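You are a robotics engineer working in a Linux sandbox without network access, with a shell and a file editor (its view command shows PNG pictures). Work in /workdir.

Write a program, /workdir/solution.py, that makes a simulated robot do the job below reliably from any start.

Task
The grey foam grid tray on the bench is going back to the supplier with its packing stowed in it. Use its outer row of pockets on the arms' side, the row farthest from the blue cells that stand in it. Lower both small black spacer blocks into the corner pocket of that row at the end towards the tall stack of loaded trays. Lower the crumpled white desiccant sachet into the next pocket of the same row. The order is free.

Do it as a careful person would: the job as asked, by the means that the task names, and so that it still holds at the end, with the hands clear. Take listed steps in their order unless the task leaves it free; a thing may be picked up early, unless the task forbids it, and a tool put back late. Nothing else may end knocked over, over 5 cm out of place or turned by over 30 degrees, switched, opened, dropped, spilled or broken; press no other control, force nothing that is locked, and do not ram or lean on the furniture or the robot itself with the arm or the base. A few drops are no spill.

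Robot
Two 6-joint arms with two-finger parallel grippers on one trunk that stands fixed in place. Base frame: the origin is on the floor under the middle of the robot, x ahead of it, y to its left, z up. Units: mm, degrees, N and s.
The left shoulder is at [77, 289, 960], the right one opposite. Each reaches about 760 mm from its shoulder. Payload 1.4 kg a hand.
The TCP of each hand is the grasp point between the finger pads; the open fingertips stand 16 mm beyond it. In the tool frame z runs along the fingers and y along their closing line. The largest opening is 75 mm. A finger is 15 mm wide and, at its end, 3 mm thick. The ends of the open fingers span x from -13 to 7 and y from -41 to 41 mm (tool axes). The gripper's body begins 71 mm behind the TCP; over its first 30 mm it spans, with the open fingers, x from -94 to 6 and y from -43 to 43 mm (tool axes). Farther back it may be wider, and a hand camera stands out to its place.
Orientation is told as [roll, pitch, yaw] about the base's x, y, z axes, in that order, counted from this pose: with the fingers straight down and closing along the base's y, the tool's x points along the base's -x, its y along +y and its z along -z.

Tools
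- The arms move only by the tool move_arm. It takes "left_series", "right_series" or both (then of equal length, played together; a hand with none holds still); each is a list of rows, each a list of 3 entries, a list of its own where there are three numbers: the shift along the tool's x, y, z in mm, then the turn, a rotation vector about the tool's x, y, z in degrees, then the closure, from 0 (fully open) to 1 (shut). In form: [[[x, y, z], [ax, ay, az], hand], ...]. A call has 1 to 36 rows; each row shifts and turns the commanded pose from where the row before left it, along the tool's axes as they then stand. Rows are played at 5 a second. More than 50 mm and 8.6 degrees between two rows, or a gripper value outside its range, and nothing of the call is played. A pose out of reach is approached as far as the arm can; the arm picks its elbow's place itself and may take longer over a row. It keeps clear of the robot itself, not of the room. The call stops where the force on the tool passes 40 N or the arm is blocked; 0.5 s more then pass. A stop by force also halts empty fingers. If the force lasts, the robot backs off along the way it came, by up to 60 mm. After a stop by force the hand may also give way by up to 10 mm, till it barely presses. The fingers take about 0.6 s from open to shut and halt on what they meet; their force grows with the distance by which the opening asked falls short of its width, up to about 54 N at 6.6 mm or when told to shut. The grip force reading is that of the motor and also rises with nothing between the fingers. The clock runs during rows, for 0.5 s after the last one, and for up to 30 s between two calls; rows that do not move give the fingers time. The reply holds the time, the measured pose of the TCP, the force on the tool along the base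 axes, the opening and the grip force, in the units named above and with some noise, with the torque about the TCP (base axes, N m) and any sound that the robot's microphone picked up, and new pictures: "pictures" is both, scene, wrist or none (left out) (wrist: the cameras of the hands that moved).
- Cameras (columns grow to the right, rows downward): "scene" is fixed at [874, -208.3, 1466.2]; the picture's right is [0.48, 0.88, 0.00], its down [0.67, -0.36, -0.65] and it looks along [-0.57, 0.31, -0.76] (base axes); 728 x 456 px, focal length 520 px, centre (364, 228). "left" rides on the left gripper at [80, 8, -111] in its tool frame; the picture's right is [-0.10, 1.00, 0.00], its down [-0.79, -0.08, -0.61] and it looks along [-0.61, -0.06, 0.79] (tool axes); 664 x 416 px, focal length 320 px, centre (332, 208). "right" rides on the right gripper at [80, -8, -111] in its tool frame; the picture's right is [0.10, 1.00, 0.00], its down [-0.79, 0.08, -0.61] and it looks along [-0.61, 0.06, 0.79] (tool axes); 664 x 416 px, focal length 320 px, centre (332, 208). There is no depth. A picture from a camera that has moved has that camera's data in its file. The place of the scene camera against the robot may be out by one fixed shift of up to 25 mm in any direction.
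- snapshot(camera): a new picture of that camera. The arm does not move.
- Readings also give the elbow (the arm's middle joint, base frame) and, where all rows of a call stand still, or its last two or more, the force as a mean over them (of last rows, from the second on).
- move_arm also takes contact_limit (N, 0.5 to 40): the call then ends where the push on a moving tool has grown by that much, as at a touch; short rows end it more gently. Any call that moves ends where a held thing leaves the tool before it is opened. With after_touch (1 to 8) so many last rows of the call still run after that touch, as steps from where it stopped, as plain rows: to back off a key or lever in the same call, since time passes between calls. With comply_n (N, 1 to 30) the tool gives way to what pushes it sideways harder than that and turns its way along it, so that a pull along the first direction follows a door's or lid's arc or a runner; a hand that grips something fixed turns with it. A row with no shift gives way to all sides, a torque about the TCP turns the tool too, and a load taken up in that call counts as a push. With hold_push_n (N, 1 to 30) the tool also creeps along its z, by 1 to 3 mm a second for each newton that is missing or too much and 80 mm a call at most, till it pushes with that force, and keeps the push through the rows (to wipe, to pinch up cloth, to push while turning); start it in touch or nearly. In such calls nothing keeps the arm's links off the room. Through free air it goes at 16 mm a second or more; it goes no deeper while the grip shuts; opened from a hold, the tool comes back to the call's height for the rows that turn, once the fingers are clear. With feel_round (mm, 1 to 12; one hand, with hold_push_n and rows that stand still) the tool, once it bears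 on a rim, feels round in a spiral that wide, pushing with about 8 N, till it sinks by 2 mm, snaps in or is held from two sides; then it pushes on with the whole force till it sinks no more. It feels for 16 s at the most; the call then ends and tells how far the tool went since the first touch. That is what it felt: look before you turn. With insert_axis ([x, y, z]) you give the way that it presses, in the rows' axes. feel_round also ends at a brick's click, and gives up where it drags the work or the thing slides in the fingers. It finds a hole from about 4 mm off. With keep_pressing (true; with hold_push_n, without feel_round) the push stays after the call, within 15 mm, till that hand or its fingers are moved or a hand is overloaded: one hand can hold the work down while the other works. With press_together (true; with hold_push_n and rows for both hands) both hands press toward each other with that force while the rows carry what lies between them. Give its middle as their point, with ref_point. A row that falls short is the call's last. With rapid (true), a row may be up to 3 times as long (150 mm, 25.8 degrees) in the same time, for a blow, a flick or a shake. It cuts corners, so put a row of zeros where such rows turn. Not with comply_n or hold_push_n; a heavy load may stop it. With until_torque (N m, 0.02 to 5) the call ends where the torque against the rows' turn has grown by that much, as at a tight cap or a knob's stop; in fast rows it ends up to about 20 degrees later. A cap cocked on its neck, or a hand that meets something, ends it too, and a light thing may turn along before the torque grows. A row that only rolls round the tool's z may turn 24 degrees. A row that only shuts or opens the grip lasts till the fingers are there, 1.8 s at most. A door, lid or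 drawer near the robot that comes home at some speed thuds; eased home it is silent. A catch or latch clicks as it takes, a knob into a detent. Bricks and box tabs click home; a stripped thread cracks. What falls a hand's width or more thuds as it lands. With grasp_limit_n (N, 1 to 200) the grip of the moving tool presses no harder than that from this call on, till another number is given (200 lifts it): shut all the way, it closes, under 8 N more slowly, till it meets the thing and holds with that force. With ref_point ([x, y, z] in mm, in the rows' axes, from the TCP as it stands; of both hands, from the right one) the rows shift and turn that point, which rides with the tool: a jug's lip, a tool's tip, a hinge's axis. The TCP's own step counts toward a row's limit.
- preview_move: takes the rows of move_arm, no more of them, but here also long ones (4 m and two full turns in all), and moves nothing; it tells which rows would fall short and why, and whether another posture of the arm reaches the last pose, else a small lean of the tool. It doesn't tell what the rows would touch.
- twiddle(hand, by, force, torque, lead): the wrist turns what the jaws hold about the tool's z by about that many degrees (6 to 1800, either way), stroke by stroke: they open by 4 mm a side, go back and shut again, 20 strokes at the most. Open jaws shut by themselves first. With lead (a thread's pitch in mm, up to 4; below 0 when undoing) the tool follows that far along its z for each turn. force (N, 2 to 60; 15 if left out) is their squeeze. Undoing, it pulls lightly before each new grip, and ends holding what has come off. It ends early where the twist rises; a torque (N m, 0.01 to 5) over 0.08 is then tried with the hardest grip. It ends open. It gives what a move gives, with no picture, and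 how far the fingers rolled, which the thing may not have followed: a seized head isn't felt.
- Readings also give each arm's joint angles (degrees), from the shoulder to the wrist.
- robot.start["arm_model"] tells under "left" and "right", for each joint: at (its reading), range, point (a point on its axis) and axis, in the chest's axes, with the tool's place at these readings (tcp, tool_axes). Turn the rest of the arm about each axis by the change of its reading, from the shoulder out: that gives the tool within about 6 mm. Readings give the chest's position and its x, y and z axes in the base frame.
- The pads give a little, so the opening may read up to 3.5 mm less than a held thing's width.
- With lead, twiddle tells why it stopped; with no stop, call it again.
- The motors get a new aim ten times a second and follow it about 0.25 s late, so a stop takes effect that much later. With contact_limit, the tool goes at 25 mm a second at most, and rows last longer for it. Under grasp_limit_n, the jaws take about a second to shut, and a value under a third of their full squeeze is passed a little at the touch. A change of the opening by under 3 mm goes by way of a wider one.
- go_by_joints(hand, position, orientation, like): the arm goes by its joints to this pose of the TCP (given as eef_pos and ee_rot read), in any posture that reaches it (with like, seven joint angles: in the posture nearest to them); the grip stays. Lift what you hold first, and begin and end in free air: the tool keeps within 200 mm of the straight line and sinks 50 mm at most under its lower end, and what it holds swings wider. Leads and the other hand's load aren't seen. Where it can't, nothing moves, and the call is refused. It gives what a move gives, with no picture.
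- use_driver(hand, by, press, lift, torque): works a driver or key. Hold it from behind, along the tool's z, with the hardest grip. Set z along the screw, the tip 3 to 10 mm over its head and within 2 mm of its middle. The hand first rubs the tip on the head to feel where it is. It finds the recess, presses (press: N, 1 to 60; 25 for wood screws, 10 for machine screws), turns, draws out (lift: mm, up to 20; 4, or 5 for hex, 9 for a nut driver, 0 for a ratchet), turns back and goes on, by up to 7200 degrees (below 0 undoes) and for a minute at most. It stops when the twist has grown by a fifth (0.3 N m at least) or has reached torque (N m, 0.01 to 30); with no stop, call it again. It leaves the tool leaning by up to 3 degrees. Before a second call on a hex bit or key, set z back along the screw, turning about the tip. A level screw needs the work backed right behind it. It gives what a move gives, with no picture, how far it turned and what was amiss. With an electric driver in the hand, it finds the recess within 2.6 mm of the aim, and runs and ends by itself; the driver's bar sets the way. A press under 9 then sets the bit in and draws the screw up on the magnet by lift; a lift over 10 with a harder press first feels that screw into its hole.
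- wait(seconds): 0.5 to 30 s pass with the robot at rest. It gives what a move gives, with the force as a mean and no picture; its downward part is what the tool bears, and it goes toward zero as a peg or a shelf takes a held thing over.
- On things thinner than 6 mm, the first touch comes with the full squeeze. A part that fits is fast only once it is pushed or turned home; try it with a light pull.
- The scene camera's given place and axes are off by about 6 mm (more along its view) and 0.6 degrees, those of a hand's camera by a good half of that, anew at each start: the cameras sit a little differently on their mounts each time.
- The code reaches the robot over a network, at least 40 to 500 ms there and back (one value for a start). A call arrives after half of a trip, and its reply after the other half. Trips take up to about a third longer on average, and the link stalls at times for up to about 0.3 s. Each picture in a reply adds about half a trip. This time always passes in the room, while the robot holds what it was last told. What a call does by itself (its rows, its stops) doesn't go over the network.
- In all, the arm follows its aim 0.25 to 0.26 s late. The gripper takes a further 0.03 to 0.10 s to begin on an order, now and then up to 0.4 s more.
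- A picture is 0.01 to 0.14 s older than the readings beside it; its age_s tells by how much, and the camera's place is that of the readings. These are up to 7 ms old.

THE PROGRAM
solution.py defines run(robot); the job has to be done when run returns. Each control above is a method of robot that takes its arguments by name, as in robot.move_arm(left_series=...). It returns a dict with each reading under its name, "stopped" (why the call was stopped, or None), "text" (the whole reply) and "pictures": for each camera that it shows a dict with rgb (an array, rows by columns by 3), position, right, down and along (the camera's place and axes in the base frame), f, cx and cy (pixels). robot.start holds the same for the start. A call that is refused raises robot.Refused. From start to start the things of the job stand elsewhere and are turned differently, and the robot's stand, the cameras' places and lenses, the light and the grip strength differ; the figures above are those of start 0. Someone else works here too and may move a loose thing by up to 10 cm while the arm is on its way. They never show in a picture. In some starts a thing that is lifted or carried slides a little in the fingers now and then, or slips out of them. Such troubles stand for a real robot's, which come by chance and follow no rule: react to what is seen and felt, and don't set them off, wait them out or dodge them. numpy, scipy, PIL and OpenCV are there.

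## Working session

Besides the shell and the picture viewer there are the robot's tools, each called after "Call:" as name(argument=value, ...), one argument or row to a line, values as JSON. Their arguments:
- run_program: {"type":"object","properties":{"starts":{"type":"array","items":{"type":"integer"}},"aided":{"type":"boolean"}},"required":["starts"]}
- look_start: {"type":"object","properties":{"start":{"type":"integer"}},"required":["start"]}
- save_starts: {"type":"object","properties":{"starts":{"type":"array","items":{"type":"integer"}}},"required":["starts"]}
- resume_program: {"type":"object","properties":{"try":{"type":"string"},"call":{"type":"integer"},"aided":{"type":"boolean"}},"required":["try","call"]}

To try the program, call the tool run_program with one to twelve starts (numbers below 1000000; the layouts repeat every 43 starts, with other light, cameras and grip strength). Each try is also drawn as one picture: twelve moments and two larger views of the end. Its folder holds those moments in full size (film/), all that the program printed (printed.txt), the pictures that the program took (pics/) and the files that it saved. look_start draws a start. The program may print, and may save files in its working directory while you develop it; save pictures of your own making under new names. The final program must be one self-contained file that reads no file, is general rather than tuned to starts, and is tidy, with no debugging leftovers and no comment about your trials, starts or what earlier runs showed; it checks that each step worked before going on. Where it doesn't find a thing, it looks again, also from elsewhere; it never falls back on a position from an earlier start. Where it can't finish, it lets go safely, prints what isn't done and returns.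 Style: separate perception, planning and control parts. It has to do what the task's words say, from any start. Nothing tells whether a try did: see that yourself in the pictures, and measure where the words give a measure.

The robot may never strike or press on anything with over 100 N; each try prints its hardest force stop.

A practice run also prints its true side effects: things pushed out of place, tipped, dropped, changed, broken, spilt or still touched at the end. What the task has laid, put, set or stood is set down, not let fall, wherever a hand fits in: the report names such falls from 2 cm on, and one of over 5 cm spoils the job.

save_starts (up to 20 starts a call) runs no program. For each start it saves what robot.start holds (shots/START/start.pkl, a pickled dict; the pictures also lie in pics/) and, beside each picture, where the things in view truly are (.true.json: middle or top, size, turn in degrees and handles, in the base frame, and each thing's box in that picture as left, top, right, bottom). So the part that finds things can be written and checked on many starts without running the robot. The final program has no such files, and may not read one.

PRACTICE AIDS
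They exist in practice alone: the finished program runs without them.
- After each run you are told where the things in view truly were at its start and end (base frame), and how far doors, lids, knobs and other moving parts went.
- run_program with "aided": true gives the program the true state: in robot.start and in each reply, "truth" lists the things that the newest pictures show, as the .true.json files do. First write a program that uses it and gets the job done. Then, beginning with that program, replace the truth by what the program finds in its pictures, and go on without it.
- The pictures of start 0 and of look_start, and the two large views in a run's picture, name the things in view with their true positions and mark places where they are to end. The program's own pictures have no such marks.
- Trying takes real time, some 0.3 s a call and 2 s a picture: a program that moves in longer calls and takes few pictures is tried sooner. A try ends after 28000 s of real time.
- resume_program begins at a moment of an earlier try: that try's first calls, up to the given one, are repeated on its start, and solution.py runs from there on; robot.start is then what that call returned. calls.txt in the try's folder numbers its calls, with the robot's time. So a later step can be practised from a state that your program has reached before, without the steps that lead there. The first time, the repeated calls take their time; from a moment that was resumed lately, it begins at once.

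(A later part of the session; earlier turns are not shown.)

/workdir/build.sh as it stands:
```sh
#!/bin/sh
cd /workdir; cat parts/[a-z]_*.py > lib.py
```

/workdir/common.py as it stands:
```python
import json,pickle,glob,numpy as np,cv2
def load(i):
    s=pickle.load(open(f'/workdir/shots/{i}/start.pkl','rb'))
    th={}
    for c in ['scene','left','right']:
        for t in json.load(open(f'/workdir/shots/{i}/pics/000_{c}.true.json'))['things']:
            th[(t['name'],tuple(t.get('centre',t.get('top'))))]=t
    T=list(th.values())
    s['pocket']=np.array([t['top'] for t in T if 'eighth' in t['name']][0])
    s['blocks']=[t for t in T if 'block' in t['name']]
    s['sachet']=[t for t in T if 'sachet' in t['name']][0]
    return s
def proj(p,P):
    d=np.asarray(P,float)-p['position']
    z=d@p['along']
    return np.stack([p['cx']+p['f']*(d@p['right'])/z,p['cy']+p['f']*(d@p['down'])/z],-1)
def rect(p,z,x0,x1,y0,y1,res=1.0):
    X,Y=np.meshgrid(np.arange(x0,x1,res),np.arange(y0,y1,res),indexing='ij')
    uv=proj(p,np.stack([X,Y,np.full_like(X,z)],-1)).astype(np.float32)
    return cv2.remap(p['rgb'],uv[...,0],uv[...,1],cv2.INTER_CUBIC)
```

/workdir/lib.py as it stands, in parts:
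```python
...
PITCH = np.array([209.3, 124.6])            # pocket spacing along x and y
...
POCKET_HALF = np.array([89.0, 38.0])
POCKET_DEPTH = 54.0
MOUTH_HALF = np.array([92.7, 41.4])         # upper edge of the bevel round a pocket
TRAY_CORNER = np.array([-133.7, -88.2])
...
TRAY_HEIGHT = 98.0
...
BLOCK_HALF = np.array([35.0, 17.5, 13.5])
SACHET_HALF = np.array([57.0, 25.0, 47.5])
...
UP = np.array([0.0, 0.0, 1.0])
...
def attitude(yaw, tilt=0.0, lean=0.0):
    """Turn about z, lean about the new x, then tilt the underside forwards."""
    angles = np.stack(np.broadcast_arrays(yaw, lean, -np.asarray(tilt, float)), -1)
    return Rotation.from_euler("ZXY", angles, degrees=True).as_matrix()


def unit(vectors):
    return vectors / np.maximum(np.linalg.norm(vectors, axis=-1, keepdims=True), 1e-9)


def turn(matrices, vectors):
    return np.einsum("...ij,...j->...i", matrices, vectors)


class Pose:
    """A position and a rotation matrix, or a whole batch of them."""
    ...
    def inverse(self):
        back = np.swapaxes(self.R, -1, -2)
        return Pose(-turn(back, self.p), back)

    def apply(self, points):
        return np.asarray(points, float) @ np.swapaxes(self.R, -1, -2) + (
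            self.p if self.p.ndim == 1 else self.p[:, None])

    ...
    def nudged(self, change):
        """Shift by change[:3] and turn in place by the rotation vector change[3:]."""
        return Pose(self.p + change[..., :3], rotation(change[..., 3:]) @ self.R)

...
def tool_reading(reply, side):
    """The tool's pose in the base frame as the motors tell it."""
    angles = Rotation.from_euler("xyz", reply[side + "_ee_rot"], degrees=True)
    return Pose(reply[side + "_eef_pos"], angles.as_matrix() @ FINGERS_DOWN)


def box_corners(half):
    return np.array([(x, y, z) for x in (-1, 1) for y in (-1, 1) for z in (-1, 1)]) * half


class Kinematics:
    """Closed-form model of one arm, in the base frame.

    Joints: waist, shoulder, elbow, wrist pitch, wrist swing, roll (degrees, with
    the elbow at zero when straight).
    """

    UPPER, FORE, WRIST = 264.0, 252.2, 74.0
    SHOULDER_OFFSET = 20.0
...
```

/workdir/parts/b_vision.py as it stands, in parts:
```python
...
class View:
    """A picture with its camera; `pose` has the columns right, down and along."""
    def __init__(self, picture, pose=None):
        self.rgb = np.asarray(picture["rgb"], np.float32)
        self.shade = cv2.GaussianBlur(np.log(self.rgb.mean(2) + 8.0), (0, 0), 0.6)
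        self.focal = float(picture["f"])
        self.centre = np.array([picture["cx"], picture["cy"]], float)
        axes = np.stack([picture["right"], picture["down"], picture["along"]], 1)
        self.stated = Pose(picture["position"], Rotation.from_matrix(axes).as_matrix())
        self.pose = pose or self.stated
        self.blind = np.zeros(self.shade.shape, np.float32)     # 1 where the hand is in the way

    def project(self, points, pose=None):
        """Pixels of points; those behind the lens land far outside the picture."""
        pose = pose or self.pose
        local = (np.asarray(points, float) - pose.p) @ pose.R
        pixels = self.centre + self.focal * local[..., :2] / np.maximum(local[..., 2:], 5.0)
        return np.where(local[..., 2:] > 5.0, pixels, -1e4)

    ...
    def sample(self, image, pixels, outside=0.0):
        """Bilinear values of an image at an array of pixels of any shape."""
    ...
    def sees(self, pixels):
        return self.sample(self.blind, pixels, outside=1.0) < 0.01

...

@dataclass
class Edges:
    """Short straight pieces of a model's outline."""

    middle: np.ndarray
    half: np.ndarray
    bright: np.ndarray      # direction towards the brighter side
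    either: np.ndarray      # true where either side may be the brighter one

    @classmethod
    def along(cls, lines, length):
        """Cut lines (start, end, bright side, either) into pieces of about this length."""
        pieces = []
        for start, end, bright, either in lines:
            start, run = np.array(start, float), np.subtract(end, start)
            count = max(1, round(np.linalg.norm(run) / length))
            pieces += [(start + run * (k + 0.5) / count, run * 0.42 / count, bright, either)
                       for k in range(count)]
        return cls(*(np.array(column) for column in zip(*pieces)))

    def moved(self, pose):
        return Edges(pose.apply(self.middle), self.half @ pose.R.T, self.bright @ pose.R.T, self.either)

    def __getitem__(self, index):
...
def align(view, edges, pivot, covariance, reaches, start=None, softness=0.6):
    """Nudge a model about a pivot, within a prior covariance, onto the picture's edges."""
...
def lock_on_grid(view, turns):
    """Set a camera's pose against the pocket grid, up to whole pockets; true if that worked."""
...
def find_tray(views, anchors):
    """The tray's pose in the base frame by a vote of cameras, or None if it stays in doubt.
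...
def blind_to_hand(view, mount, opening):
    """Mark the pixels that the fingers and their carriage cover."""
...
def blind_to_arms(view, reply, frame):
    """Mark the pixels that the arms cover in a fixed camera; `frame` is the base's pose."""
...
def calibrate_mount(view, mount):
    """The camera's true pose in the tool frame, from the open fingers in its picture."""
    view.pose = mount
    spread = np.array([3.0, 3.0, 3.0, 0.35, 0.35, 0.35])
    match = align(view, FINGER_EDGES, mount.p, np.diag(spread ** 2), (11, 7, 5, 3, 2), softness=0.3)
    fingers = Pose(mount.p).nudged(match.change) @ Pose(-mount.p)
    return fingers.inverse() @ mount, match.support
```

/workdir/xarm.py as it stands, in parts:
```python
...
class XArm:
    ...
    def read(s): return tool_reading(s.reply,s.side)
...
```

View /workdir/v/a.png

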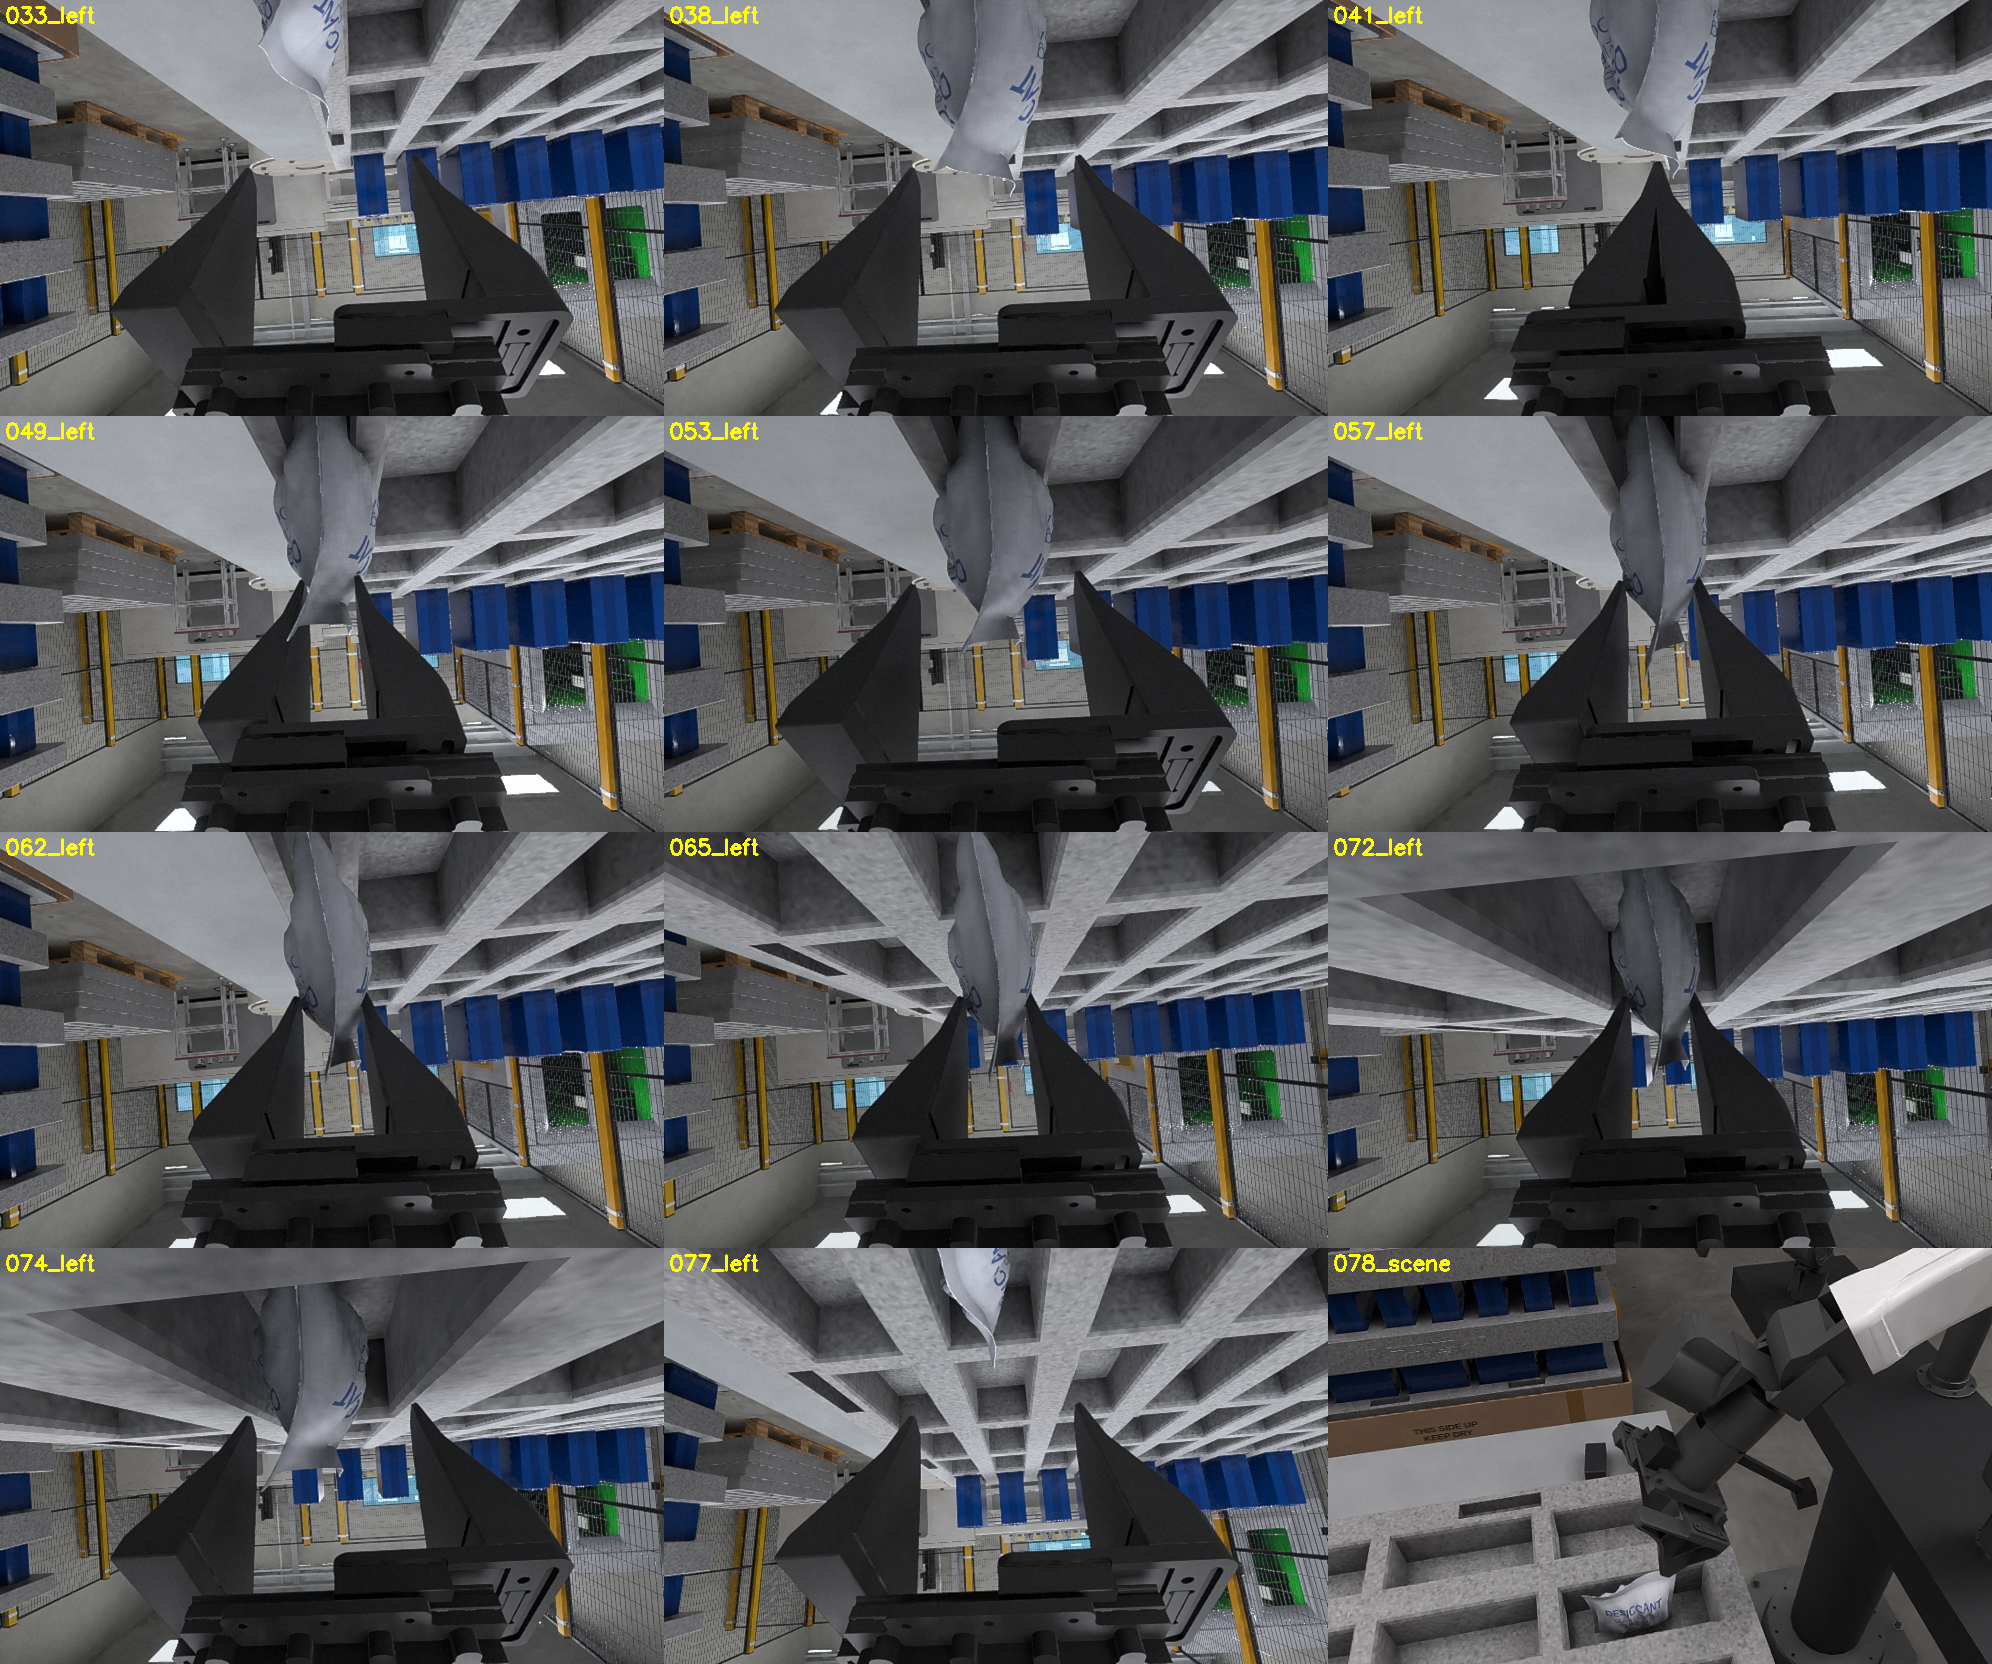

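```bash
cd /workdir; python - <<'EOF'
a=open('parts/a_geometry.py').read()
a=a.replace('''class Kinematics:''','''@dataclass
class Thing:
    """A box-like thing; its x is the axis that will lie along a pocket, its z is up."""

    pose: Pose
    half: np.ndarray
    quality: float = 0.0        # how well a picture bore it out

    def corners(self):
        return self.pose.apply(box_corners(self.half))


def pocket_offset(points):
    """The middle of the pocket nearest to each point, and the point's offset from it."""
    middle = np.maximum(np.round(points[..., :2] / PITCH), 0) * PITCH
    return middle, points[..., :2] - middle


def over_tray(points):
    return (points[..., :2] > TRAY_CORNER).all(-1)


class Kinematics:''')
open('parts/a_geometry.py','w').write(a)
open('parts/d_things.py','w').write('''

def box_edge_table():
    """Middle, direction and the two adjoining face normals of a unit box's edges."""
    axes = np.eye(3)
    table = [(a * axes[j] + b * axes[k], axes[i], a * axes[j], b * axes[k])
             for i, j, k in ((0, 1, 2), (1, 2, 0), (2, 0, 1)) for a in (-1, 1) for b in (-1, 1)]
    return [np.array(column) for column in zip(*table)]


BOX_EDGES = box_edge_table()


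def silhouette(pose, half, eye, pieces):
    """Pieces of a box's outline seen from `eye`: middles, half runs, outward directions."""
    middle, run, first, second = BOX_EDGES
    local_eye = turn(np.swapaxes(pose.R, -1, -2), eye - pose.p)[..., None, :]
    sight = local_eye - middle * half
    outline = ((sight * first).sum(-1) > 0) != ((sight * second).sum(-1) > 0)
    order = np.argsort(~outline, axis=-1, kind="stable")[..., :6]
    order = np.where(np.take_along_axis(outline, order, -1), order, order[..., :1])
    middle, run = middle[order] * half, run[order] * half
    outward = unit(np.cross(run, local_eye - middle))
    outward *= np.sign((outward * middle).sum(-1, keepdims=True))
    places = (2 * np.arange(pieces) + 1.0) / pieces - 1
    back = np.swapaxes(pose.R, -1, -2)
    points = np.concatenate([middle + place * run for place in places], -2)
    runs, outward = (np.concatenate([vectors] * pieces, -2) @ back for vectors in (run / pieces, outward))
    return pose.apply(points), runs, outward


def hidden_by_tray(points, eye):
    """Whether the tray stands between points and the eye."""
    rise = np.maximum(eye[2] - points[..., 2:], 1e-6)
    run = (eye - points) * np.clip(-points[..., 2:] / rise, 0, 1)
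    middle, _ = pocket_offset(points)
    through_mouth = (np.abs((points + run)[..., :2] - middle) < MOUTH_HALF - 1.5).all(-1)
    across_top = over_tray(points + run + 2.0) | over_tray(points + run / 2 + 2.0)
    return (points[..., 2] < 0) & np.where(over_tray(points), ~through_mouth, across_top)


def hidden_by_things(points, eye, things):
    """Whether any of the things stands between points and the eye."""
    hidden = np.zeros(points.shape[:-1], bool)
    for thing in things:
        start, end = ((p - thing.pose.p) @ thing.pose.R for p in (eye, points))
        run = np.where(np.abs(end - start) < 1e-6, 1e-6, end - start)
        low, high = (-thing.half - 2 - start) / run, (thing.half + 2 - start) / run
        entry, leave = np.minimum(low, high).max(-1), np.maximum(low, high).min(-1)
        hidden |= (entry < leave) & (entry < 1.6) & (leave > 0)
    return hidden


def block_fit(view, pose, half, others, margin):
    """How well block poses explain a dark patch with a brighter surround; 1 at best."""
    points, runs, outward = silhouette(pose, half, view.pose.p, 4)
    inside, outside = (view.project(points + s * margin * outward) for s in (-1, 1))
    shown = view.sees(inside) & view.sees(outside) & ~hidden_by_tray(points, view.pose.p)
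    shown &= ~hidden_by_things(points + margin * outward, view.pose.p, others)
    dark = view.sample(view.shade, inside)
    contrast = np.clip((view.sample(view.shade, outside) - dark) / 0.3, -1, 1)
    contrast -= np.clip((dark - view.white + 0.5) / 0.3, 0, 1)
    length = np.linalg.norm(np.cross(runs, unit(points - view.pose.p)), axis=-1) * np.abs(outward).max(-1).clip(0, 1e-3)
    weight = shown * length / length.sum(-1, keepdims=True)
    core = view.project(pose.apply(box_corners(half * 0.4)))
    pale = np.clip((view.sample(view.shade, core) - view.white + 0.5) / 0.3, 0, 1) * view.sees(core)
    pale *= ~hidden_by_tray(pose.apply(box_corners(half * 0.4)), view.pose.p)
    return (weight * contrast).sum(-1) / np.maximum(weight.sum(-1), 0.6) - pale.mean(-1)


def refine_block(view, block, others, spread, reaches=(7, 4, 2)):
    """Draw a block onto its outline in the picture, within a spread along its own axes."""
    frame = np.kron(np.eye(2), block.pose.R)
    covariance = frame @ np.diag(np.square(spread)) @ frame.T
    change = np.zeros(6)
    for reach in reaches:
        pose = block.pose.nudged(change)
        points, runs, outward = silhouette(pose, block.half, view.pose.p, 5)
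        shown = ~hidden_by_tray(points, view.pose.p) & ~hidden_by_things(points, view.pose.p, others)
        edges = Edges(points, 0.8 * runs, outward, np.zeros(len(points), bool))[shown]
        edges = edges.moved(block.pose @ pose.inverse())
        change = align(view, edges, block.pose.p, covariance, [reach], change).change
    pose = block.pose.nudged(change)
    pixel = np.linalg.norm(pose.p - view.pose.p) / view.focal
    return Thing(pose, block.half, float(block_fit(view, pose, block.half, others, max(1.5, 1.8 * pixel))))


def resting_places(xs, ys, half):
    """Poses in which a block with these half sizes can rest on the bench or the tray."""
    x, y, yaw = (grid.ravel() for grid in np.meshgrid(xs, ys, np.arange(-90.0, 90.0, 15.0)))
    flat = Pose(np.stack([x, y, 0 * x + half[2]], 1), attitude(yaw))
    reach = np.abs(flat.R[:, :2]) @ half
    offset = np.abs(pocket_offset(flat.p)[1])
    in_pocket = (offset + reach < POCKET_HALF + 6).all(1)
    beside = (flat.p[:, :2] + reach < TRAY_CORNER + 6).any(1)
    on_top = over_tray(flat.p) & ~(offset + reach / 2 < POCKET_HALF).all(1)
    levels = ((beside, -TRAY_HEIGHT), (in_pocket, -POCKET_DEPTH), (on_top, 0.0))
    return Pose(np.vstack([flat.p[chosen] + level * UP for chosen, level in levels]),
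                np.vstack([flat.R[chosen] for chosen, _ in levels]))


def find_blocks(view, low, high, others=(), count=2):
    """The best block-like things whose middles lie between two corners, best first."""
    xs, ys = (np.arange(a, b + 1.0, 7.0) for a, b in zip(low, high))
    trials = []
    for half, handicap in BLOCK_FACES:
        poses = resting_places(xs, ys, half)
        tops = poses.p + 0.6 * half[2] * UP
        pixels = view.project(tops)
        dark = view.sees(pixels) & (view.sample(view.shade, pixels) < view.white - 0.45)
        poses = poses[dark & ~hidden_by_tray(poses.p + half[2] * UP, view.pose.p)]
        trials.append((poses, half, handicap))
    found = []
    for _ in range(count):
        known = list(others) + found
        candidates = []
        for poses, half, handicap in trials:
            scores = block_fit(view, poses, half, known, 5.0)
            for thing in known:
                scores[np.linalg.norm(poses.p - thing.pose.p, axis=1) < 26] = -1
            for _ in range(4 if len(scores) else 0):
                best = scores.argmax()
                if scores[best] > 0.3:
                    block = refine_block(view, Thing(poses[best], half), known, RESTING_SPREAD)
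                    block.quality -= handicap
                    candidates.append(block)
                scores[np.linalg.norm(poses.p - poses.p[best], axis=1) < 15] = -1
        best = max(candidates, key=lambda block: block.quality, default=None)
        if best is None or best.quality < 0.3:
            break
        found.append(best)
    return found
''')
d=open('parts/d_things.py').read()
d=d.replace('''BOX_EDGES = box_edge_table()
''','''BOX_EDGES = box_edge_table()
BLOCK_FACES = ((BLOCK_HALF, 0.0), (BLOCK_HALF[[0, 2, 1]], 0.08), (BLOCK_HALF[[2, 1, 0]], 0.12))
RESTING_SPREAD = (6.0, 6.0, 1.0, 0.5, 0.5, 10.0)
''').replace(" * np.abs(outward).max(-1).clip(0, 1e-3)","")
open('parts/d_things.py','w').write(d)
b=open('parts/b_vision.py').read()
b=b.replace('''        self.focal = float''','''        self.white = float(np.percentile(self.shade[::4, ::4], 90))
        self.focal = float''')
open('parts/b_vision.py','w').write(b)
EOF
./build.sh; cat > t_blk.py <<'EOF'
exec(open('lib.py').read()); exec(open('xarm.py').read())
from common import load
import os,time
if not os.path.exists('views.pkl'):
    D=[]
    for i in range(46):
        s=load(i); V=[];A=[];N=[]
        for cn in ('scene','left','right'):
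            v=View(s['pictures'][cn])
            if cn=='scene':
                turns=[[0,0,z] for z in (-4,-2,0,2,4)]; blind_to_arms(v,s,Pose()); a=v.stated.p+v.stated.R[:,2]*(798-v.stated.p[2])/v.stated.R[2,2]
            else:
                t=tool_reading(s,cn); M,_=calibrate_mount(v,t.inverse()@v.stated); blind_to_hand(v,M,75); a=t.p
                turns=[[a,b,c] for a in (-4.5,-1.5,1.5,4.5) for b in (-3,0,3) for c in (-4.5,-1.5,1.5,4.5)]
            if lock_on_grid(v,turns): V.append(v);A.append(a);N.append(cn)
        find_tray(V,A)
        for v,n in zip(V,N):
            if n!='left': D.append((i,n,s['pictures'][n],v.pose.p,v.pose.R,v.blind>0))
    O=pickle.load(open('err.pkl','rb'))
    for st in (0,2,20):
        L=[r for r in pickle.load(open(f'runs/006_start{st}/log.pkl','rb')) if 'right' in r['pictures']]
        s=load(st); tray=Pose(np.r_[s['pocket'][:2],798])
        v=View(L[0]['pictures']['right']); mount,sup=calibrate_mount(v,tool_reading(L[0],'right').inverse()@v.stated)
        for k,(p,R,e,C,sup) in enumerate(O[st]):
            v=View(L[k]['pictures']['right']); blind_to_hand(v,mount,75); P=tray.inverse()@Pose(p,R).nudged(e)@mount
            D.append((st,'w%d'%k,L[k]['pictures']['right'],P.p,P.R,v.blind>0))
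    pickle.dump(D,open('views.pkl','wb'))
T=time.time();D=pickle.load(open('views.pkl','rb'));good={};bad=[]
for i,n,pic,p,R,bl in D:
    s=load(i); v=View(pic,Pose(p,R)); v.blind=bl.astype(np.float32)
    tr=[(np.array(b['centre'])-np.r_[s['pocket'][:2],798],b['yaw']+90) for b in s['blocks']]
    F=find_blocks(v,(-260,-400),(320,200),[Thing(Pose([159,-66,29]),SACHET_HALF)],3)
    hit=set()
    for f in F:
        k=np.argmin([np.linalg.norm(f.pose.p-c) for c,_ in tr]); e=f.pose.p-tr[k][0]; dy=(np.degrees(np.arctan2(f.pose.R[1,0],f.pose.R[0,0]))-tr[k][1]+90)%180-90
        if np.linalg.norm(e)<15 and abs(dy)<12 and f.half[2]==13.5: good.setdefault(n[0],[]).append([*e,dy,f.quality]); hit.add(k)
        elif f.quality>.45: print(i,n,'FALSE',f.pose.p,f.half,round(f.quality,2),e,round(dy))
    for k,(c,y) in enumerate(tr):
        pts=Pose(c,attitude(y)).apply(box_corners(BLOCK_HALF)); vis=(v.sees(v.project(pts))&~hidden_by_tray(pts,p)).sum()
        if k not in hit and vis>=6: print(i,n,'MISS',c,vis)
np.set_printoptions(precision=2)
for n,g in good.items():
    g=np.array(g); print(n,len(g),g.mean(0),g.std(0),np.percentile(g[:,4],[0,5,10,25,50]))
print((time.time()-T)/len(D))
EOF
python t_blk.py
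```

```text
0 scene FALSE [-165.1 -147.5  -84.4] [35.  17.5 13.5] 0.53 [-119.1   19.5    0.6] 76
0 right FALSE [-160.2 -180.7  -84.5] [35.  17.5 13.5] 0.69 [-114.2  -13.7    0.5] -5
1 scene FALSE [  82.8 -290.1  -80.5] [35.  13.5 17.5] 0.7 [ -30.2 -144.1    4.5] 35
2 scene FALSE [ -37.  -191.4  -80.5] [35.  13.5 17.5] 0.74 [-44.  -70.4   4.5] 5
2 right FALSE [-258.   -98.1  -80.5] [35.  13.5 17.5] 0.58 [-265.    22.9    4.5] -85
3 scene FALSE [  89.7 -385.9  -80.5] [35.  13.5 17.5] 0.58 [  66.7 -244.9    4.5] -80
3 right FALSE [-147.1 -218.3  -84.5] [35.  17.5 13.5] 0.73 [-21.1 -75.3   0.5] 34
3 right FALSE [-217.9 -216.9  -84.5] [35.  17.5 13.5] 0.82 [-91.9 -73.9   0.5] 34
4 scene FALSE [  67.9 -339.7  -80.5] [35.  13.5 17.5] 0.61 [  -0.1 -161.7    4.5] 41
4 right FALSE [-197.  -169.5  -84.5] [35.  17.5 13.5] 0.6 [-106.    81.5    0.5] -58
5 scene FALSE [-183.3 -207.1  -84.5] [35.  17.5 13.5] 0.64 [-147.3  -62.1    0.5] -46
5 right FALSE [-62.6 107.   13.6] [35.  17.5 13.5] 0.51 [-26.6 252.   98.6] 79
6 scene FALSE [ -67.1 -347.3  -80.5] [35.  13.5 17.5] 0.59 [ 30.9 -63.3   4.5] -22
6 scene FALSE [-163.6 -185.   -84.5] [35.  17.5 13.5] 0.58 [-65.6  99.    0.5] -34
6 scene MISS [ -98. -284.  -85.] 8
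6 right FALSE [  51.8 -370.2  -84.5] [35.  17.5 13.5] 0.53 [  -9.2 -142.2    0.5] 62
7 scene FALSE [  83.9 -387.5  -62.9] [13.5 17.5 35. ] 0.69 [  19.9 -242.5   22.1] -38
7 right FALSE [-245.7  -83.6  -84.5] [35.  17.5 13.5] 0.68 [-91.7  70.4   0.5] 81
8 scene FALSE [ -62.4 -350.2  -84.5] [35.  17.5 13.5] 0.69 [  11.6 -127.2    0.5] 10
8 right FALSE [  0.9 102.5  13.7] [35.  17.5 13.5] 0.72 [-122.1  307.5   98.7] 5
9 scene FALSE [ 136.6 -197.1  -84.5] [35.  17.5 13.5] 0.69 [160.6 -57.1   0.5] -76
9 scene FALSE [-263.4 -138.6  -84.4] [35.  17.5 13.5] 0.55 [-159.4    7.4    0.6] 26
9 scene FALSE [-245.5 -145.2  -63. ] [13.5 17.5 35. ] 0.64 [-141.5    0.8   22. ] -56
9 scene MISS [-104. -146.  -85.] 8
9 scene MISS [ -24. -140.  -85.] 8
10 scene FALSE [-163.2 -174.9  -84.5] [35.  17.5 13.5] 0.53 [-117.2  -33.9    0.5] 36
10 right FALSE [  21.1 -401.7  -80.5] [35.  13.5 17.5] 0.66 [ -41.9 -214.7    4.5] -59
11 scene FALSE [ 132.9 -213.8  -84.5] [35.  17.5 13.5] 0.64 [ 91.9 -70.8   0.5] 7
12 scene FALSE [  69.8 -337.4  -84.5] [35.  17.5 13.5] 0.76 [   8.8 -149.4    0.5] 83
12 right FALSE [43.9 96.6 13.6] [35.  17.5 13.5] 0.62 [-17.1 284.6  98.6] 39
13 scene FALSE [-114.1 -212.6  -84.5] [35.  17.5 13.5] 0.57 [-11.1 -66.6   0.5] 71
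14 scene FALSE [  -1.9 -344.8  -80.5] [35.  13.5 17.5] 0.65 [  -1.9 -117.8    4.5] -60
15 scene FALSE [-162.1 -143.9  -84.5] [35.  17.5 13.5] 0.51 [-96.1  67.1   0.5] -46
16 scene FALSE [ 153.  -393.1  -84.5] [35.  17.5 13.5] 0.66 [  51.  -214.1    0.5] 71
17 scene FALSE [ 107.  -334.7  -80.6] [35.  13.5 17.5] 0.47 [ 66.  -58.7   4.4] 36
17 scene FALSE [ 251.  -395.1  -84.5] [35.  17.5 13.5] 0.45 [ 210.  -119.1    0.5] 29
17 scene MISS [  41. -276.  -85.] 8
17 right FALSE [41.9 96.4 13.5] [35.  17.5 13.5] 0.6 [102.9 348.4  98.5] -39
17 right FALSE [-203.2 -174.3  -84.5] [35.  17.5 13.5] 0.59 [-142.2   77.7    0.5] -64
18 scene FALSE [  33.9 -357.3  -80.5] [35.  13.5 17.5] 0.75 [  17.9 -150.3    4.5] 10
19 scene FALSE [-70.9 125.6 -40.4] [35.  17.5 13.5] 0.49 [-171.9  356.6   44.6] -48
20 scene FALSE [ 147.3 -146.1  -63. ] [13.5 17.5 35. ] 0.55 [ 21.3 -14.1  22. ] -79
20 right FALSE [-214.9 -175.3  -63. ] [13.5 17.5 35. ] 0.59 [-175.9  -44.3   22. ] -12
20 right MISS [ -39. -131.  -85.] 8
21 scene FALSE [ -57.3 -240.3  -84.5] [35.  17.5 13.5] 0.69 [-35.3 -12.3   0.5] 90
21 scene FALSE [-166.2 -137.   -84.6] [35.  17.5 13.5] 0.53 [-66.2  91.    0.4] 0
21 scene MISS [-100. -228.  -85.] 8
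21 right FALSE [43.2 98.3 13.6] [35.  17.5 13.5] 0.66 [ 65.2 326.3  98.6] 73
22 scene FALSE [  71.4 -281.   -84.5] [35.  17.5 13.5] 0.54 [  37.4 -141.     0.5] -67
23 scene FALSE [-83.9  -8.2 -36.4] [35.  13.5 17.5] 0.57 [-104.9  181.8   48.6] 69
23 right FALSE [ -97.2 -303.1  -84.6] [35.  17.5 13.5] 1.0 [-15.2 -12.1   0.4] -1
23 right FALSE [ 225.8 -381.8  -84.4] [35.  17.5 13.5] 0.78 [ 204.8 -191.8    0.6] -7
23 right MISS [ -82. -291.  -85.] 8
24 scene FALSE [  31.3 -196.7  -84.5] [35.  17.5 13.5] 0.6 [ 68.3 -50.7   0.5] 73
24 right FALSE [ -39.9 -149.4  -80.4] [35.  13.5 17.5] 0.76 [-2.9 -3.4  4.6] 0
24 right FALSE [ 292.8 -191.4  -80.5] [35.  13.5 17.5] 0.7 [187.8 -48.4   4.5] -5
24 right MISS [ -37. -146.  -85.] 8
25 scene FALSE [-171.5  -94.6  -84.5] [35.  17.5 13.5] 0.5 [-106.5  201.4    0.5] 56
25 right FALSE [-1.1 98.6 17.6] [35.  13.5 17.5] 0.64 [-31.1 378.6 102.6] -45
26 scene FALSE [   0.3 -153.1  -63. ] [13.5 17.5 35. ] 0.61 [19.3 -9.1 22. ] -3
26 right FALSE [ 79.4   3.3 -36.4] [35.  13.5 17.5] 0.51 [ 98.4 147.3  48.6] -57
27 scene FALSE [ -62.5 -253.2  -84.4] [35.  17.5 13.5] 0.57 [ -17.5 -122.2    0.6] 84
27 right FALSE [  54.9 -280.4  -80.5] [35.  13.5 17.5] 0.75 [ -16.1 -145.4    4.5] 20
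27 right FALSE [  84.3 -270.6  -84.5] [35.  17.5 13.5] 0.81 [  13.3 -135.6    0.5] 18
27 right FALSE [ -53.5 -317.1  -80.6] [35.  13.5 17.5] 0.79 [  -8.5 -186.1    4.4] 10
28 scene FALSE [  90.5 -221.2  -84.5] [35.  17.5 13.5] 0.71 [ 33.5 -68.2   0.5] 1
28 right FALSE [ 195.2 -190.   -80.5] [35.  13.5 17.5] 0.8 [138.2 -37.    4.5] 0
28 right FALSE [-210.4 -188.6  -80.6] [35.  13.5 17.5] 0.64 [-158.4  -58.6    4.4] 11
28 right MISS [  57. -153.  -85.] 8
29 scene FALSE [ 137.5 -357.7  -63. ] [13.5 17.5 35. ] 0.76 [  81.5 -152.7   22. ] -10
29 right FALSE [-178.3 -204.   -84.5] [35.  17.5 13.5] 0.7 [-78.3 -60.    0.5] -36
30 scene FALSE [ 139.3 -209.   -84.5] [35.  17.5 13.5] 0.6 [111.3 -65.    0.5] 22
30 scene FALSE [  87.  -219.2  -84.4] [35.  17.5 13.5] 0.63 [ 59.  -75.2   0.6] 83
30 scene MISS [-140. -125.  -85.] 8
30 right FALSE [-236.  -163.8  -63.1] [13.5 17.5 35. ] 0.56 [-96.  -38.8  21.9] -8
31 scene FALSE [194.8  97.5  17.6] [35.  13.5 17.5] 0.73 [125.8 350.5 102.6] 10
32 scene FALSE [ 196.1 -310.8  -84.5] [35.  17.5 13.5] 0.64 [  55.1 -154.8    0.5] -29
32 right FALSE [-210.9 -147.   -84.5] [35.  17.5 13.5] 0.67 [-205.9   65.     0.5] -59
33 scene FALSE [ 226.  -289.9  -84.5] [35.  17.5 13.5] 0.61 [ 232.  -147.9    0.5] 64
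33 scene FALSE [ 184.6 -367.7  -80.4] [35.  13.5 17.5] 0.72 [ 190.6 -225.7    4.6] -47
33 right FALSE [-190.3 -205.4  -84.5] [35.  17.5 13.5] 0.78 [-90.3 -19.4   0.5] 10
34 scene FALSE [  95.1 -200.6  -84.4] [35.  17.5 13.5] 0.6 [ 49.1 -60.6   0.6] 23
34 scene FALSE [-228.9 -135.   -84.4] [35.  17.5 13.5] 0.55 [-142.9   12.     0.6] 21
34 scene FALSE [-211.5 -141.5  -63. ] [13.5 17.5 35. ] 0.59 [-125.5    5.5   22. ] -73
34 scene MISS [ -86. -147.  -85.] 8
34 scene MISS [  46. -140.  -85.] 8
34 right FALSE [ -35.1 -212.4  -84.5] [35.  17.5 13.5] 0.73 [ 50.9 -65.4   0.5] 32
34 right FALSE [-126.9 -215.3  -80.5] [35.  13.5 17.5] 0.63 [-40.9 -68.3   4.5] 31
35 scene FALSE [166.6 101.3  13.7] [35.  17.5 13.5] 0.8 [  3.6 262.3  98.7] 2
35 right FALSE [-157.4 -185.6  -84.5] [35.  17.5 13.5] 0.62 [-125.4   -0.6    0.5] 22
36 scene FALSE [ 164.7 -395.9  -80.4] [35.  13.5 17.5] 0.72 [  44.7 -168.9    4.6] -25
37 scene FALSE [ -15. -162.  -63.] [13.5 17.5 35. ] 0.71 [ 14. -16.  22.] -79
37 right FALSE [  41.8 -396.9  -84.4] [35.  17.5 13.5] 0.68 [ -34.2 -249.9    0.6] 63
37 right FALSE [ 169.1 -363.2  -80.4] [35.  13.5 17.5] 0.56 [  93.1 -216.2    4.6] -90
37 right MISS [  76. -147.  -85.] 8
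38 scene FALSE [  46.9 -325.   -84.5] [35.  17.5 13.5] 0.63 [125.9 -62.    0.5] 80
39 scene FALSE [-115.4 -175.1  -63. ] [13.5 17.5 35. ] 0.68 [  2.6 -25.1  22. ] 78
39 right FALSE [-122.3 -156.8  -80.7] [35.  13.5 17.5] 0.87 [-4.3 -6.8  4.3] 1
39 right FALSE [-195.7 -227.2  -84.5] [35.  17.5 13.5] 0.73 [-77.7 -77.2   0.5] -88
39 right MISS [-118. -150.  -85.] 8
40 scene FALSE [  95.4 -297.1  -84.5] [35.  17.5 13.5] 0.7 [   9.4 -128.1    0.5] 7
41 scene FALSE [  35.  -313.5  -84.5] [35.  17.5 13.5] 0.58 [ 78.  -73.5   0.5] 89
42 right FALSE [ -43.7 -223.3  -84.7] [35.  17.5 13.5] 1.0 [-14.7  -5.3   0.3] -3
42 right FALSE [  68.5 -398.6  -84.5] [35.  17.5 13.5] 0.56 [  97.5 -180.6    0.5] -51
42 right FALSE [ 145.6 -391.7  -80.5] [35.  13.5 17.5] 0.52 [  16.6 -220.7    4.5] 49
42 right MISS [ -29. -218.  -85.] 8
43 scene FALSE [  66.7 -267.   -84.4] [35.  17.5 13.5] 0.72 [  6.7 -84.    0.6] 70
43 right FALSE [-175.1 -218.   -63.1] [13.5 17.5 35. ] 0.64 [-129.1  -51.    21.9] 83
44 scene FALSE [ -16.6 -217.5  -84.5] [35.  17.5 13.5] 0.69 [-37.6 -84.5   0.5] 56
44 right FALSE [  -2.  -131.5  -63. ] [13.5 17.5 35. ] 0.55 [-23.    1.5  22. ] -80
45 scene FALSE [ -76.4 -218.2  -84.5] [35.  17.5 13.5] 0.65 [-83.4 -97.2   0.5] -86
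45 right FALSE [-259.5 -159.3  -84.5] [35.  17.5 13.5] 0.65 [-266.5  -38.3    0.5] -21
0 w0 FALSE [-155.8 -183.8  -80.6] [35.  13.5 17.5] 0.55 [-109.8  -16.8    4.4] -8
0 w1 FALSE [-70.5 120.2 -18.9] [13.5 17.5 35. ] 0.56 [-24.5 287.2  66.1] -79
0 w1 FALSE [ -51.5 -157.1  -63. ] [13.5 17.5 35. ] 0.56 [-5.5  9.9 22. ] -88
0 w1 FALSE [-150.6 -115.   -84.5] [35.  17.5 13.5] 0.49 [-104.6   52.     0.5] -6
0 w4 FALSE [ 205.7 -392.5  -84.7] [35.  17.5 13.5] 0.8 [ 145.7 -209.5    0.3] 40
0 w4 FALSE [ 258.4 -392.2  -84.3] [35.  17.5 13.5] 0.61 [ 198.4 -209.2    0.7] 69
0 w4 FALSE [185.6 -18.1  13.8] [35.  17.5 13.5] 0.65 [125.6 164.9  98.8] -36
0 w5 FALSE [ 219.6 -357.9  -84.3] [35.  17.5 13.5] 0.58 [ 159.6 -174.9    0.7] 76
0 w5 FALSE [284.3  -1.  -40.7] [35.  17.5 13.5] 0.49 [224.3 182.   44.3] -19
0 w6 FALSE [ 234.4 -378.1  -84.7] [35.  17.5 13.5] 0.74 [ 174.4 -195.1    0.3] 46
0 w6 FALSE [ 154.1 -378.3  -84.5] [35.  17.5 13.5] 0.49 [  94.1 -195.3    0.5] 76
0 w7 FALSE [151.4  97.7  13.4] [35.  17.5 13.5] 0.62 [ 91.4 280.7  98.4] 66
0 w10 FALSE [ -50.9 -161.8  -80.4] [35.  13.5 17.5] 0.62 [-4.9  5.2  4.6] -2
0 w10 FALSE [-151.1 -403.2  -62.9] [13.5 17.5 35. ] 0.51 [-105.1 -236.2   22.1] 83
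0 w11 FALSE [  23.6 -269.3  -84.5] [35.  17.5 13.5] 0.53 [-36.4 -86.3   0.5] 70
2 w0 FALSE [  82.2 -138.8  -63.1] [13.5 17.5 35. ] 0.61 [-29.8  -2.8  21.9] 86
2 w1 FALSE [-55.4 100.8  17.6] [35.  13.5 17.5] 0.51 [-62.4 221.8 102.6] 15
2 w2 FALSE [  96.3 -197.2  -84.5] [35.  17.5 13.5] 0.65 [-15.7 -61.2   0.5] 10
2 w2 FALSE [-122.8 -194.1  -80.5] [35.  13.5 17.5] 0.59 [-129.8  -73.1    4.5] 5
2 w2 MISS [   7. -121.  -85.] 8
2 w3 FALSE [-159.1  162.9  -84.6] [35.  17.5 13.5] 0.45 [-166.1  283.9    0.4] -85
2 w4 FALSE [ 219.6 -358.6  -84.1] [35.  17.5 13.5] 0.7 [ 107.6 -222.6    0.9] 10
2 w4 FALSE [ 244.4 -373.6  -84.4] [35.  17.5 13.5] 0.52 [ 132.4 -237.6    0.6] -62
2 w5 FALSE [ 185.3 -326.7  -84.5] [35.  17.5 13.5] 0.69 [  73.3 -190.7    0.5] 10
2 w5 FALSE [ 313.9 -392.6  -84.5] [35.  17.5 13.5] 0.74 [ 201.9 -256.6    0.5] -6
2 w5 FALSE [284.6  -0.5 -40.5] [35.  17.5 13.5] 0.56 [172.6 135.5  44.5] -78
2 w6 FALSE [  93.1 -131.8  -80.5] [35.  13.5 17.5] 0.62 [-18.9   4.2   4.5] -2
2 w6 FALSE [ 169.2 -336.   -84.5] [35.  17.5 13.5] 0.56 [  57.2 -200.     0.5] 15
2 w6 FALSE [283.9  -1.3 -40.4] [35.  17.5 13.5] 0.55 [171.9 134.7  44.6] -77
2 w9 FALSE [151.7  88.6  13.3] [35.  17.5 13.5] 0.5 [ 39.7 224.6  98.3] 1
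2 w9 MISS [   7. -121.  -85.] 8
2 w10 FALSE [-147.  -325.9  -84.4] [35.  17.5 13.5] 0.6 [-154.  -204.9    0.6] 4
2 w11 FALSE [  70.7 -238.9  -84.6] [35.  17.5 13.5] 0.52 [ -41.3 -102.9    0.4] 30
2 w11 FALSE [ 155.2 -210.3  -84.6] [35.  17.5 13.5] 0.68 [ 43.2 -74.3   0.4] 24
2 w11 MISS [   7. -121.  -85.] 8
20 w0 FALSE [-215.9 -121.3  -62.9] [13.5 17.5 35. ] 0.56 [-176.9    9.7   22.1] 78
20 w1 FALSE [240.7  99.2  13.7] [35.  17.5 13.5] 0.65 [114.7 231.2  98.7] 18
20 w1 FALSE [  41.  -193.5  -84.5] [35.  17.5 13.5] 0.57 [ 80.  -62.5   0.5] -11
20 w1 MISS [ -39. -131.  -85.] 8
20 w2 FALSE [ 112.6 -198.6  -84.5] [35.  17.5 13.5] 0.6 [-13.4 -66.6   0.5] 24
20 w2 FALSE [  54.3 -198.1  -84.5] [35.  17.5 13.5] 0.53 [-71.7 -66.1   0.5] 27
20 w2 FALSE [ 129.4 -137.9  -80.5] [35.  13.5 17.5] 0.65 [ 3.4 -5.9  4.5] 0
20 w2 MISS [ -39. -131.  -85.] 8
20 w2 MISS [ 126. -132.  -85.] 8
20 w3 FALSE [-192.2    6.   -84.5] [35.  17.5 13.5] 0.47 [-153.2  137.     0.5] 79
20 w4 FALSE [ 250.4 -348.9  -84.6] [35.  17.5 13.5] 0.74 [ 124.4 -216.9    0.4] 5
20 w4 FALSE [285.8  -0.5 -40.4] [35.  17.5 13.5] 0.6 [159.8 131.5  44.6] -61
20 w5 FALSE [ 145.4 -310.   -80.5] [35.  13.5 17.5] 0.61 [  19.4 -178.     4.5] 12
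20 w5 FALSE [ 202.9 -319.   -84. ] [35.  17.5 13.5] 0.62 [  76.9 -187.     1. ] 29
20 w5 FALSE [285.6  -0.5 -40.5] [35.  17.5 13.5] 0.51 [159.6 131.5  44.5] -63
20 w6 FALSE [ 214.9 -335.1  -84.7] [35.  17.5 13.5] 0.67 [  88.9 -203.1    0.3] 2
20 w6 FALSE [ 129.9 -325.3  -84.9] [35.  17.5 13.5] 0.63 [   3.9 -193.3    0.1] 27
20 w6 FALSE [284.3  -0.8 -40.4] [35.  17.5 13.5] 0.54 [158.3 131.2  44.6] -62
20 w7 FALSE [212.9 -19.8  13.3] [35.  17.5 13.5] 0.57 [ 86.9 112.2  98.3] -49
20 w7 FALSE [ 278.8 -379.8  -84.5] [35.  17.5 13.5] 0.54 [ 152.8 -247.8    0.5] -7
20 w7 FALSE [181.   96.3  13.5] [35.  17.5 13.5] 0.45 [ 55.  228.3  98.5] 37
20 w10 FALSE [  72.1 -402.9  -84.5] [35.  17.5 13.5] 0.63 [ -53.9 -270.9    0.5] 14
20 w10 FALSE [ -30.  -368.8  -80.2] [35.  13.5 17.5] 0.62 [   9.  -237.8    4.8] -11
20 w10 FALSE [-159.8 -390.   -80.4] [35.  13.5 17.5] 0.59 [-120.8 -259.     4.6] 78
20 w10 MISS [ 126. -132.  -85.] 8
20 w11 FALSE [ 177.8 -204.9  -80.7] [35.  13.5 17.5] 0.56 [ 51.8 -72.9   4.3] 27
20 w11 FALSE [ 116.2 -205.6  -84.6] [35.  17.5 13.5] 0.62 [ -9.8 -73.6   0.4] 27
20 w11 MISS [ -39. -131.  -85.] 8
20 w11 MISS [ 126. -132.  -85.] 7
s 82 [ 1.47 -0.42  0.45 -0.3   0.95] [2.01 3.69 0.05 1.56 0.1 ] [0.58 0.68 0.84 0.95 0.99]
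r 53 [-1.3  -2.73  0.42 -0.37  0.94] [3.37 2.09 0.07 1.24 0.09] [0.62 0.74 0.77 0.91 0.98]
w 32 [-2.07 -1.44  0.34  0.29  0.88] [1.57 1.52 0.13 2.17 0.13] [0.56 0.59 0.66 0.84 0.92]
3.27453641684159
```

```bash
cd /workdir; cat > t_blk2.py <<'EOF'
exec(open('lib.py').read()); exec(open('xarm.py').read())
from common import load
np.set_printoptions(precision=2)
D=pickle.load(open('views.pkl','rb'));ST={}
ims=[]
for i,n,pic,p,R,bl in D:
    s=load(i); v=View(pic,Pose(p,R)); v.blind=bl.astype(np.float32)
    tr=[Thing(Pose(np.array(b['centre'])+[0,0,.5]-np.r_[s['pocket'][:2],798],attitude(b['yaw']+90)),BLOCK_HALF) for b in s['blocks']]
    for k,t in enumerate(tr):
        pts=t.corners(); vis=(v.sees(v.project(pts))&~hidden_by_tray(pts,p)).sum()
        if vis<7: continue
        b=refine_block(v,t,[tr[1-k]],RESTING_SPREAD,(11,7,4,2))
        points,runs,out=silhouette(b.pose,b.half,p,4); px=np.linalg.norm(b.pose.p-p)/v.focal
        m=max(1.5,1.8*px); ins,o=(v.project(points+s_*m*out) for s_ in (-1,1)); sh=v.sees(ins)&v.sees(o)&~hidden_by_tray(points,p)&~hidden_by_things(points+m*out,p,[tr[1-k]])
        d=v.sample(v.shade,ins)[sh]-v.white; w=v.sample(v.shade,o)[sh]-v.white
        core=v.project(b.pose.apply(box_corners(b.half*.4))); c=v.sample(v.rgb,core).mean(0); bg=np.median(v.sample(v.rgb,o)[sh],0)
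        ch=np.log(c+8)-np.log(bg+8)
        ST.setdefault(n[0],[]).append([np.median(d),d.max(),np.median(w),w.min(),np.median(w-d),np.percentile(w-d,15),(v.sample(v.shade,core)-v.white).max(),ch[0]-ch[2],b.quality,sh.mean()])
        if b.quality<.8 or (i in(9,34) and n=='scene'):
            c=v.project(b.pose.p); r=int(60/px); im=cv2.getRectSubPix(pic['rgb'][:,:,::-1].copy(),(2*r,2*r),tuple(c-.5)); im=cv2.resize(im,(200,200),interpolation=cv2.INTER_CUBIC)
            for q in v.project(points)[sh]: cv2.circle(im,tuple(((q-c)*100/r+100).astype(int)),1,(0,255,0),-1)
            cv2.putText(im,f'{i}{n[:3]} {b.quality:.2f}',(2,14),0,.5,(0,255,255)); ims.append(im)
print('in_med in_max out_med out_min con_med con_15 core_max r-b q vis')
for n,g in ST.items(): print(n,len(g)); print(np.percentile(g,[0,10,50,90,100],axis=0))
while len(ims)%7: ims.append(ims[0]*0)
cv2.imwrite('v/a.png',np.vstack([np.hstack(ims[i:i+7]) for i in range(0,len(ims),7)]))
EOF
python t_blk2.py
```

```text
in_med in_max out_med out_min con_med con_15 core_max r-b q vis
s 84
[[-1.46 -1.1  -0.62 -1.87  0.05 -0.83 -1.09 -0.24 -0.62  0.83]
 [-1.3  -0.93 -0.46 -1.54  0.5   0.03 -1.01 -0.04  0.53  1.  ]
 [-1.06 -0.52 -0.28 -0.62  0.77  0.43 -0.79 -0.    0.97  1.  ]
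 [-0.87 -0.18 -0.09 -0.45  0.99  0.7  -0.49  0.01  1.    1.  ]
 [-0.42  0.32 -0.03 -0.28  1.14  0.89  0.18  0.02  1.    1.  ]]
r 58
[[-1.59 -0.81 -0.65 -1.21  0.18 -0.04 -0.79 -0.04  0.54  0.79]
 [-1.14 -0.65 -0.39 -0.99  0.51  0.09 -0.71 -0.01  0.69  0.95]
 [-0.86 -0.45 -0.2  -0.59  0.65  0.38 -0.6   0.    0.96  1.  ]
 [-0.68 -0.28 -0.04 -0.37  0.91  0.59 -0.52  0.01  1.    1.  ]
 [-0.59 -0.05  0.1  -0.18  1.08  0.82 -0.43  0.02  1.    1.  ]]
w 35
[[-1.54 -0.76 -0.68 -1.95  0.34 -0.01 -0.96 -0.02  0.17  0.83]
 [-1.36 -0.68 -0.58 -1.22  0.43  0.09 -0.81 -0.01  0.57  0.96]
 [-0.96 -0.38 -0.34 -0.85  0.64  0.28 -0.66  0.    0.85  1.  ]
 [-0.74 -0.1  -0.12 -0.61  0.88  0.46 -0.5   0.01  1.    1.  ]
 [-0.5  -0.   -0.08 -0.48  0.98  0.53 -0.43  0.04  1.    1.  ]]
```

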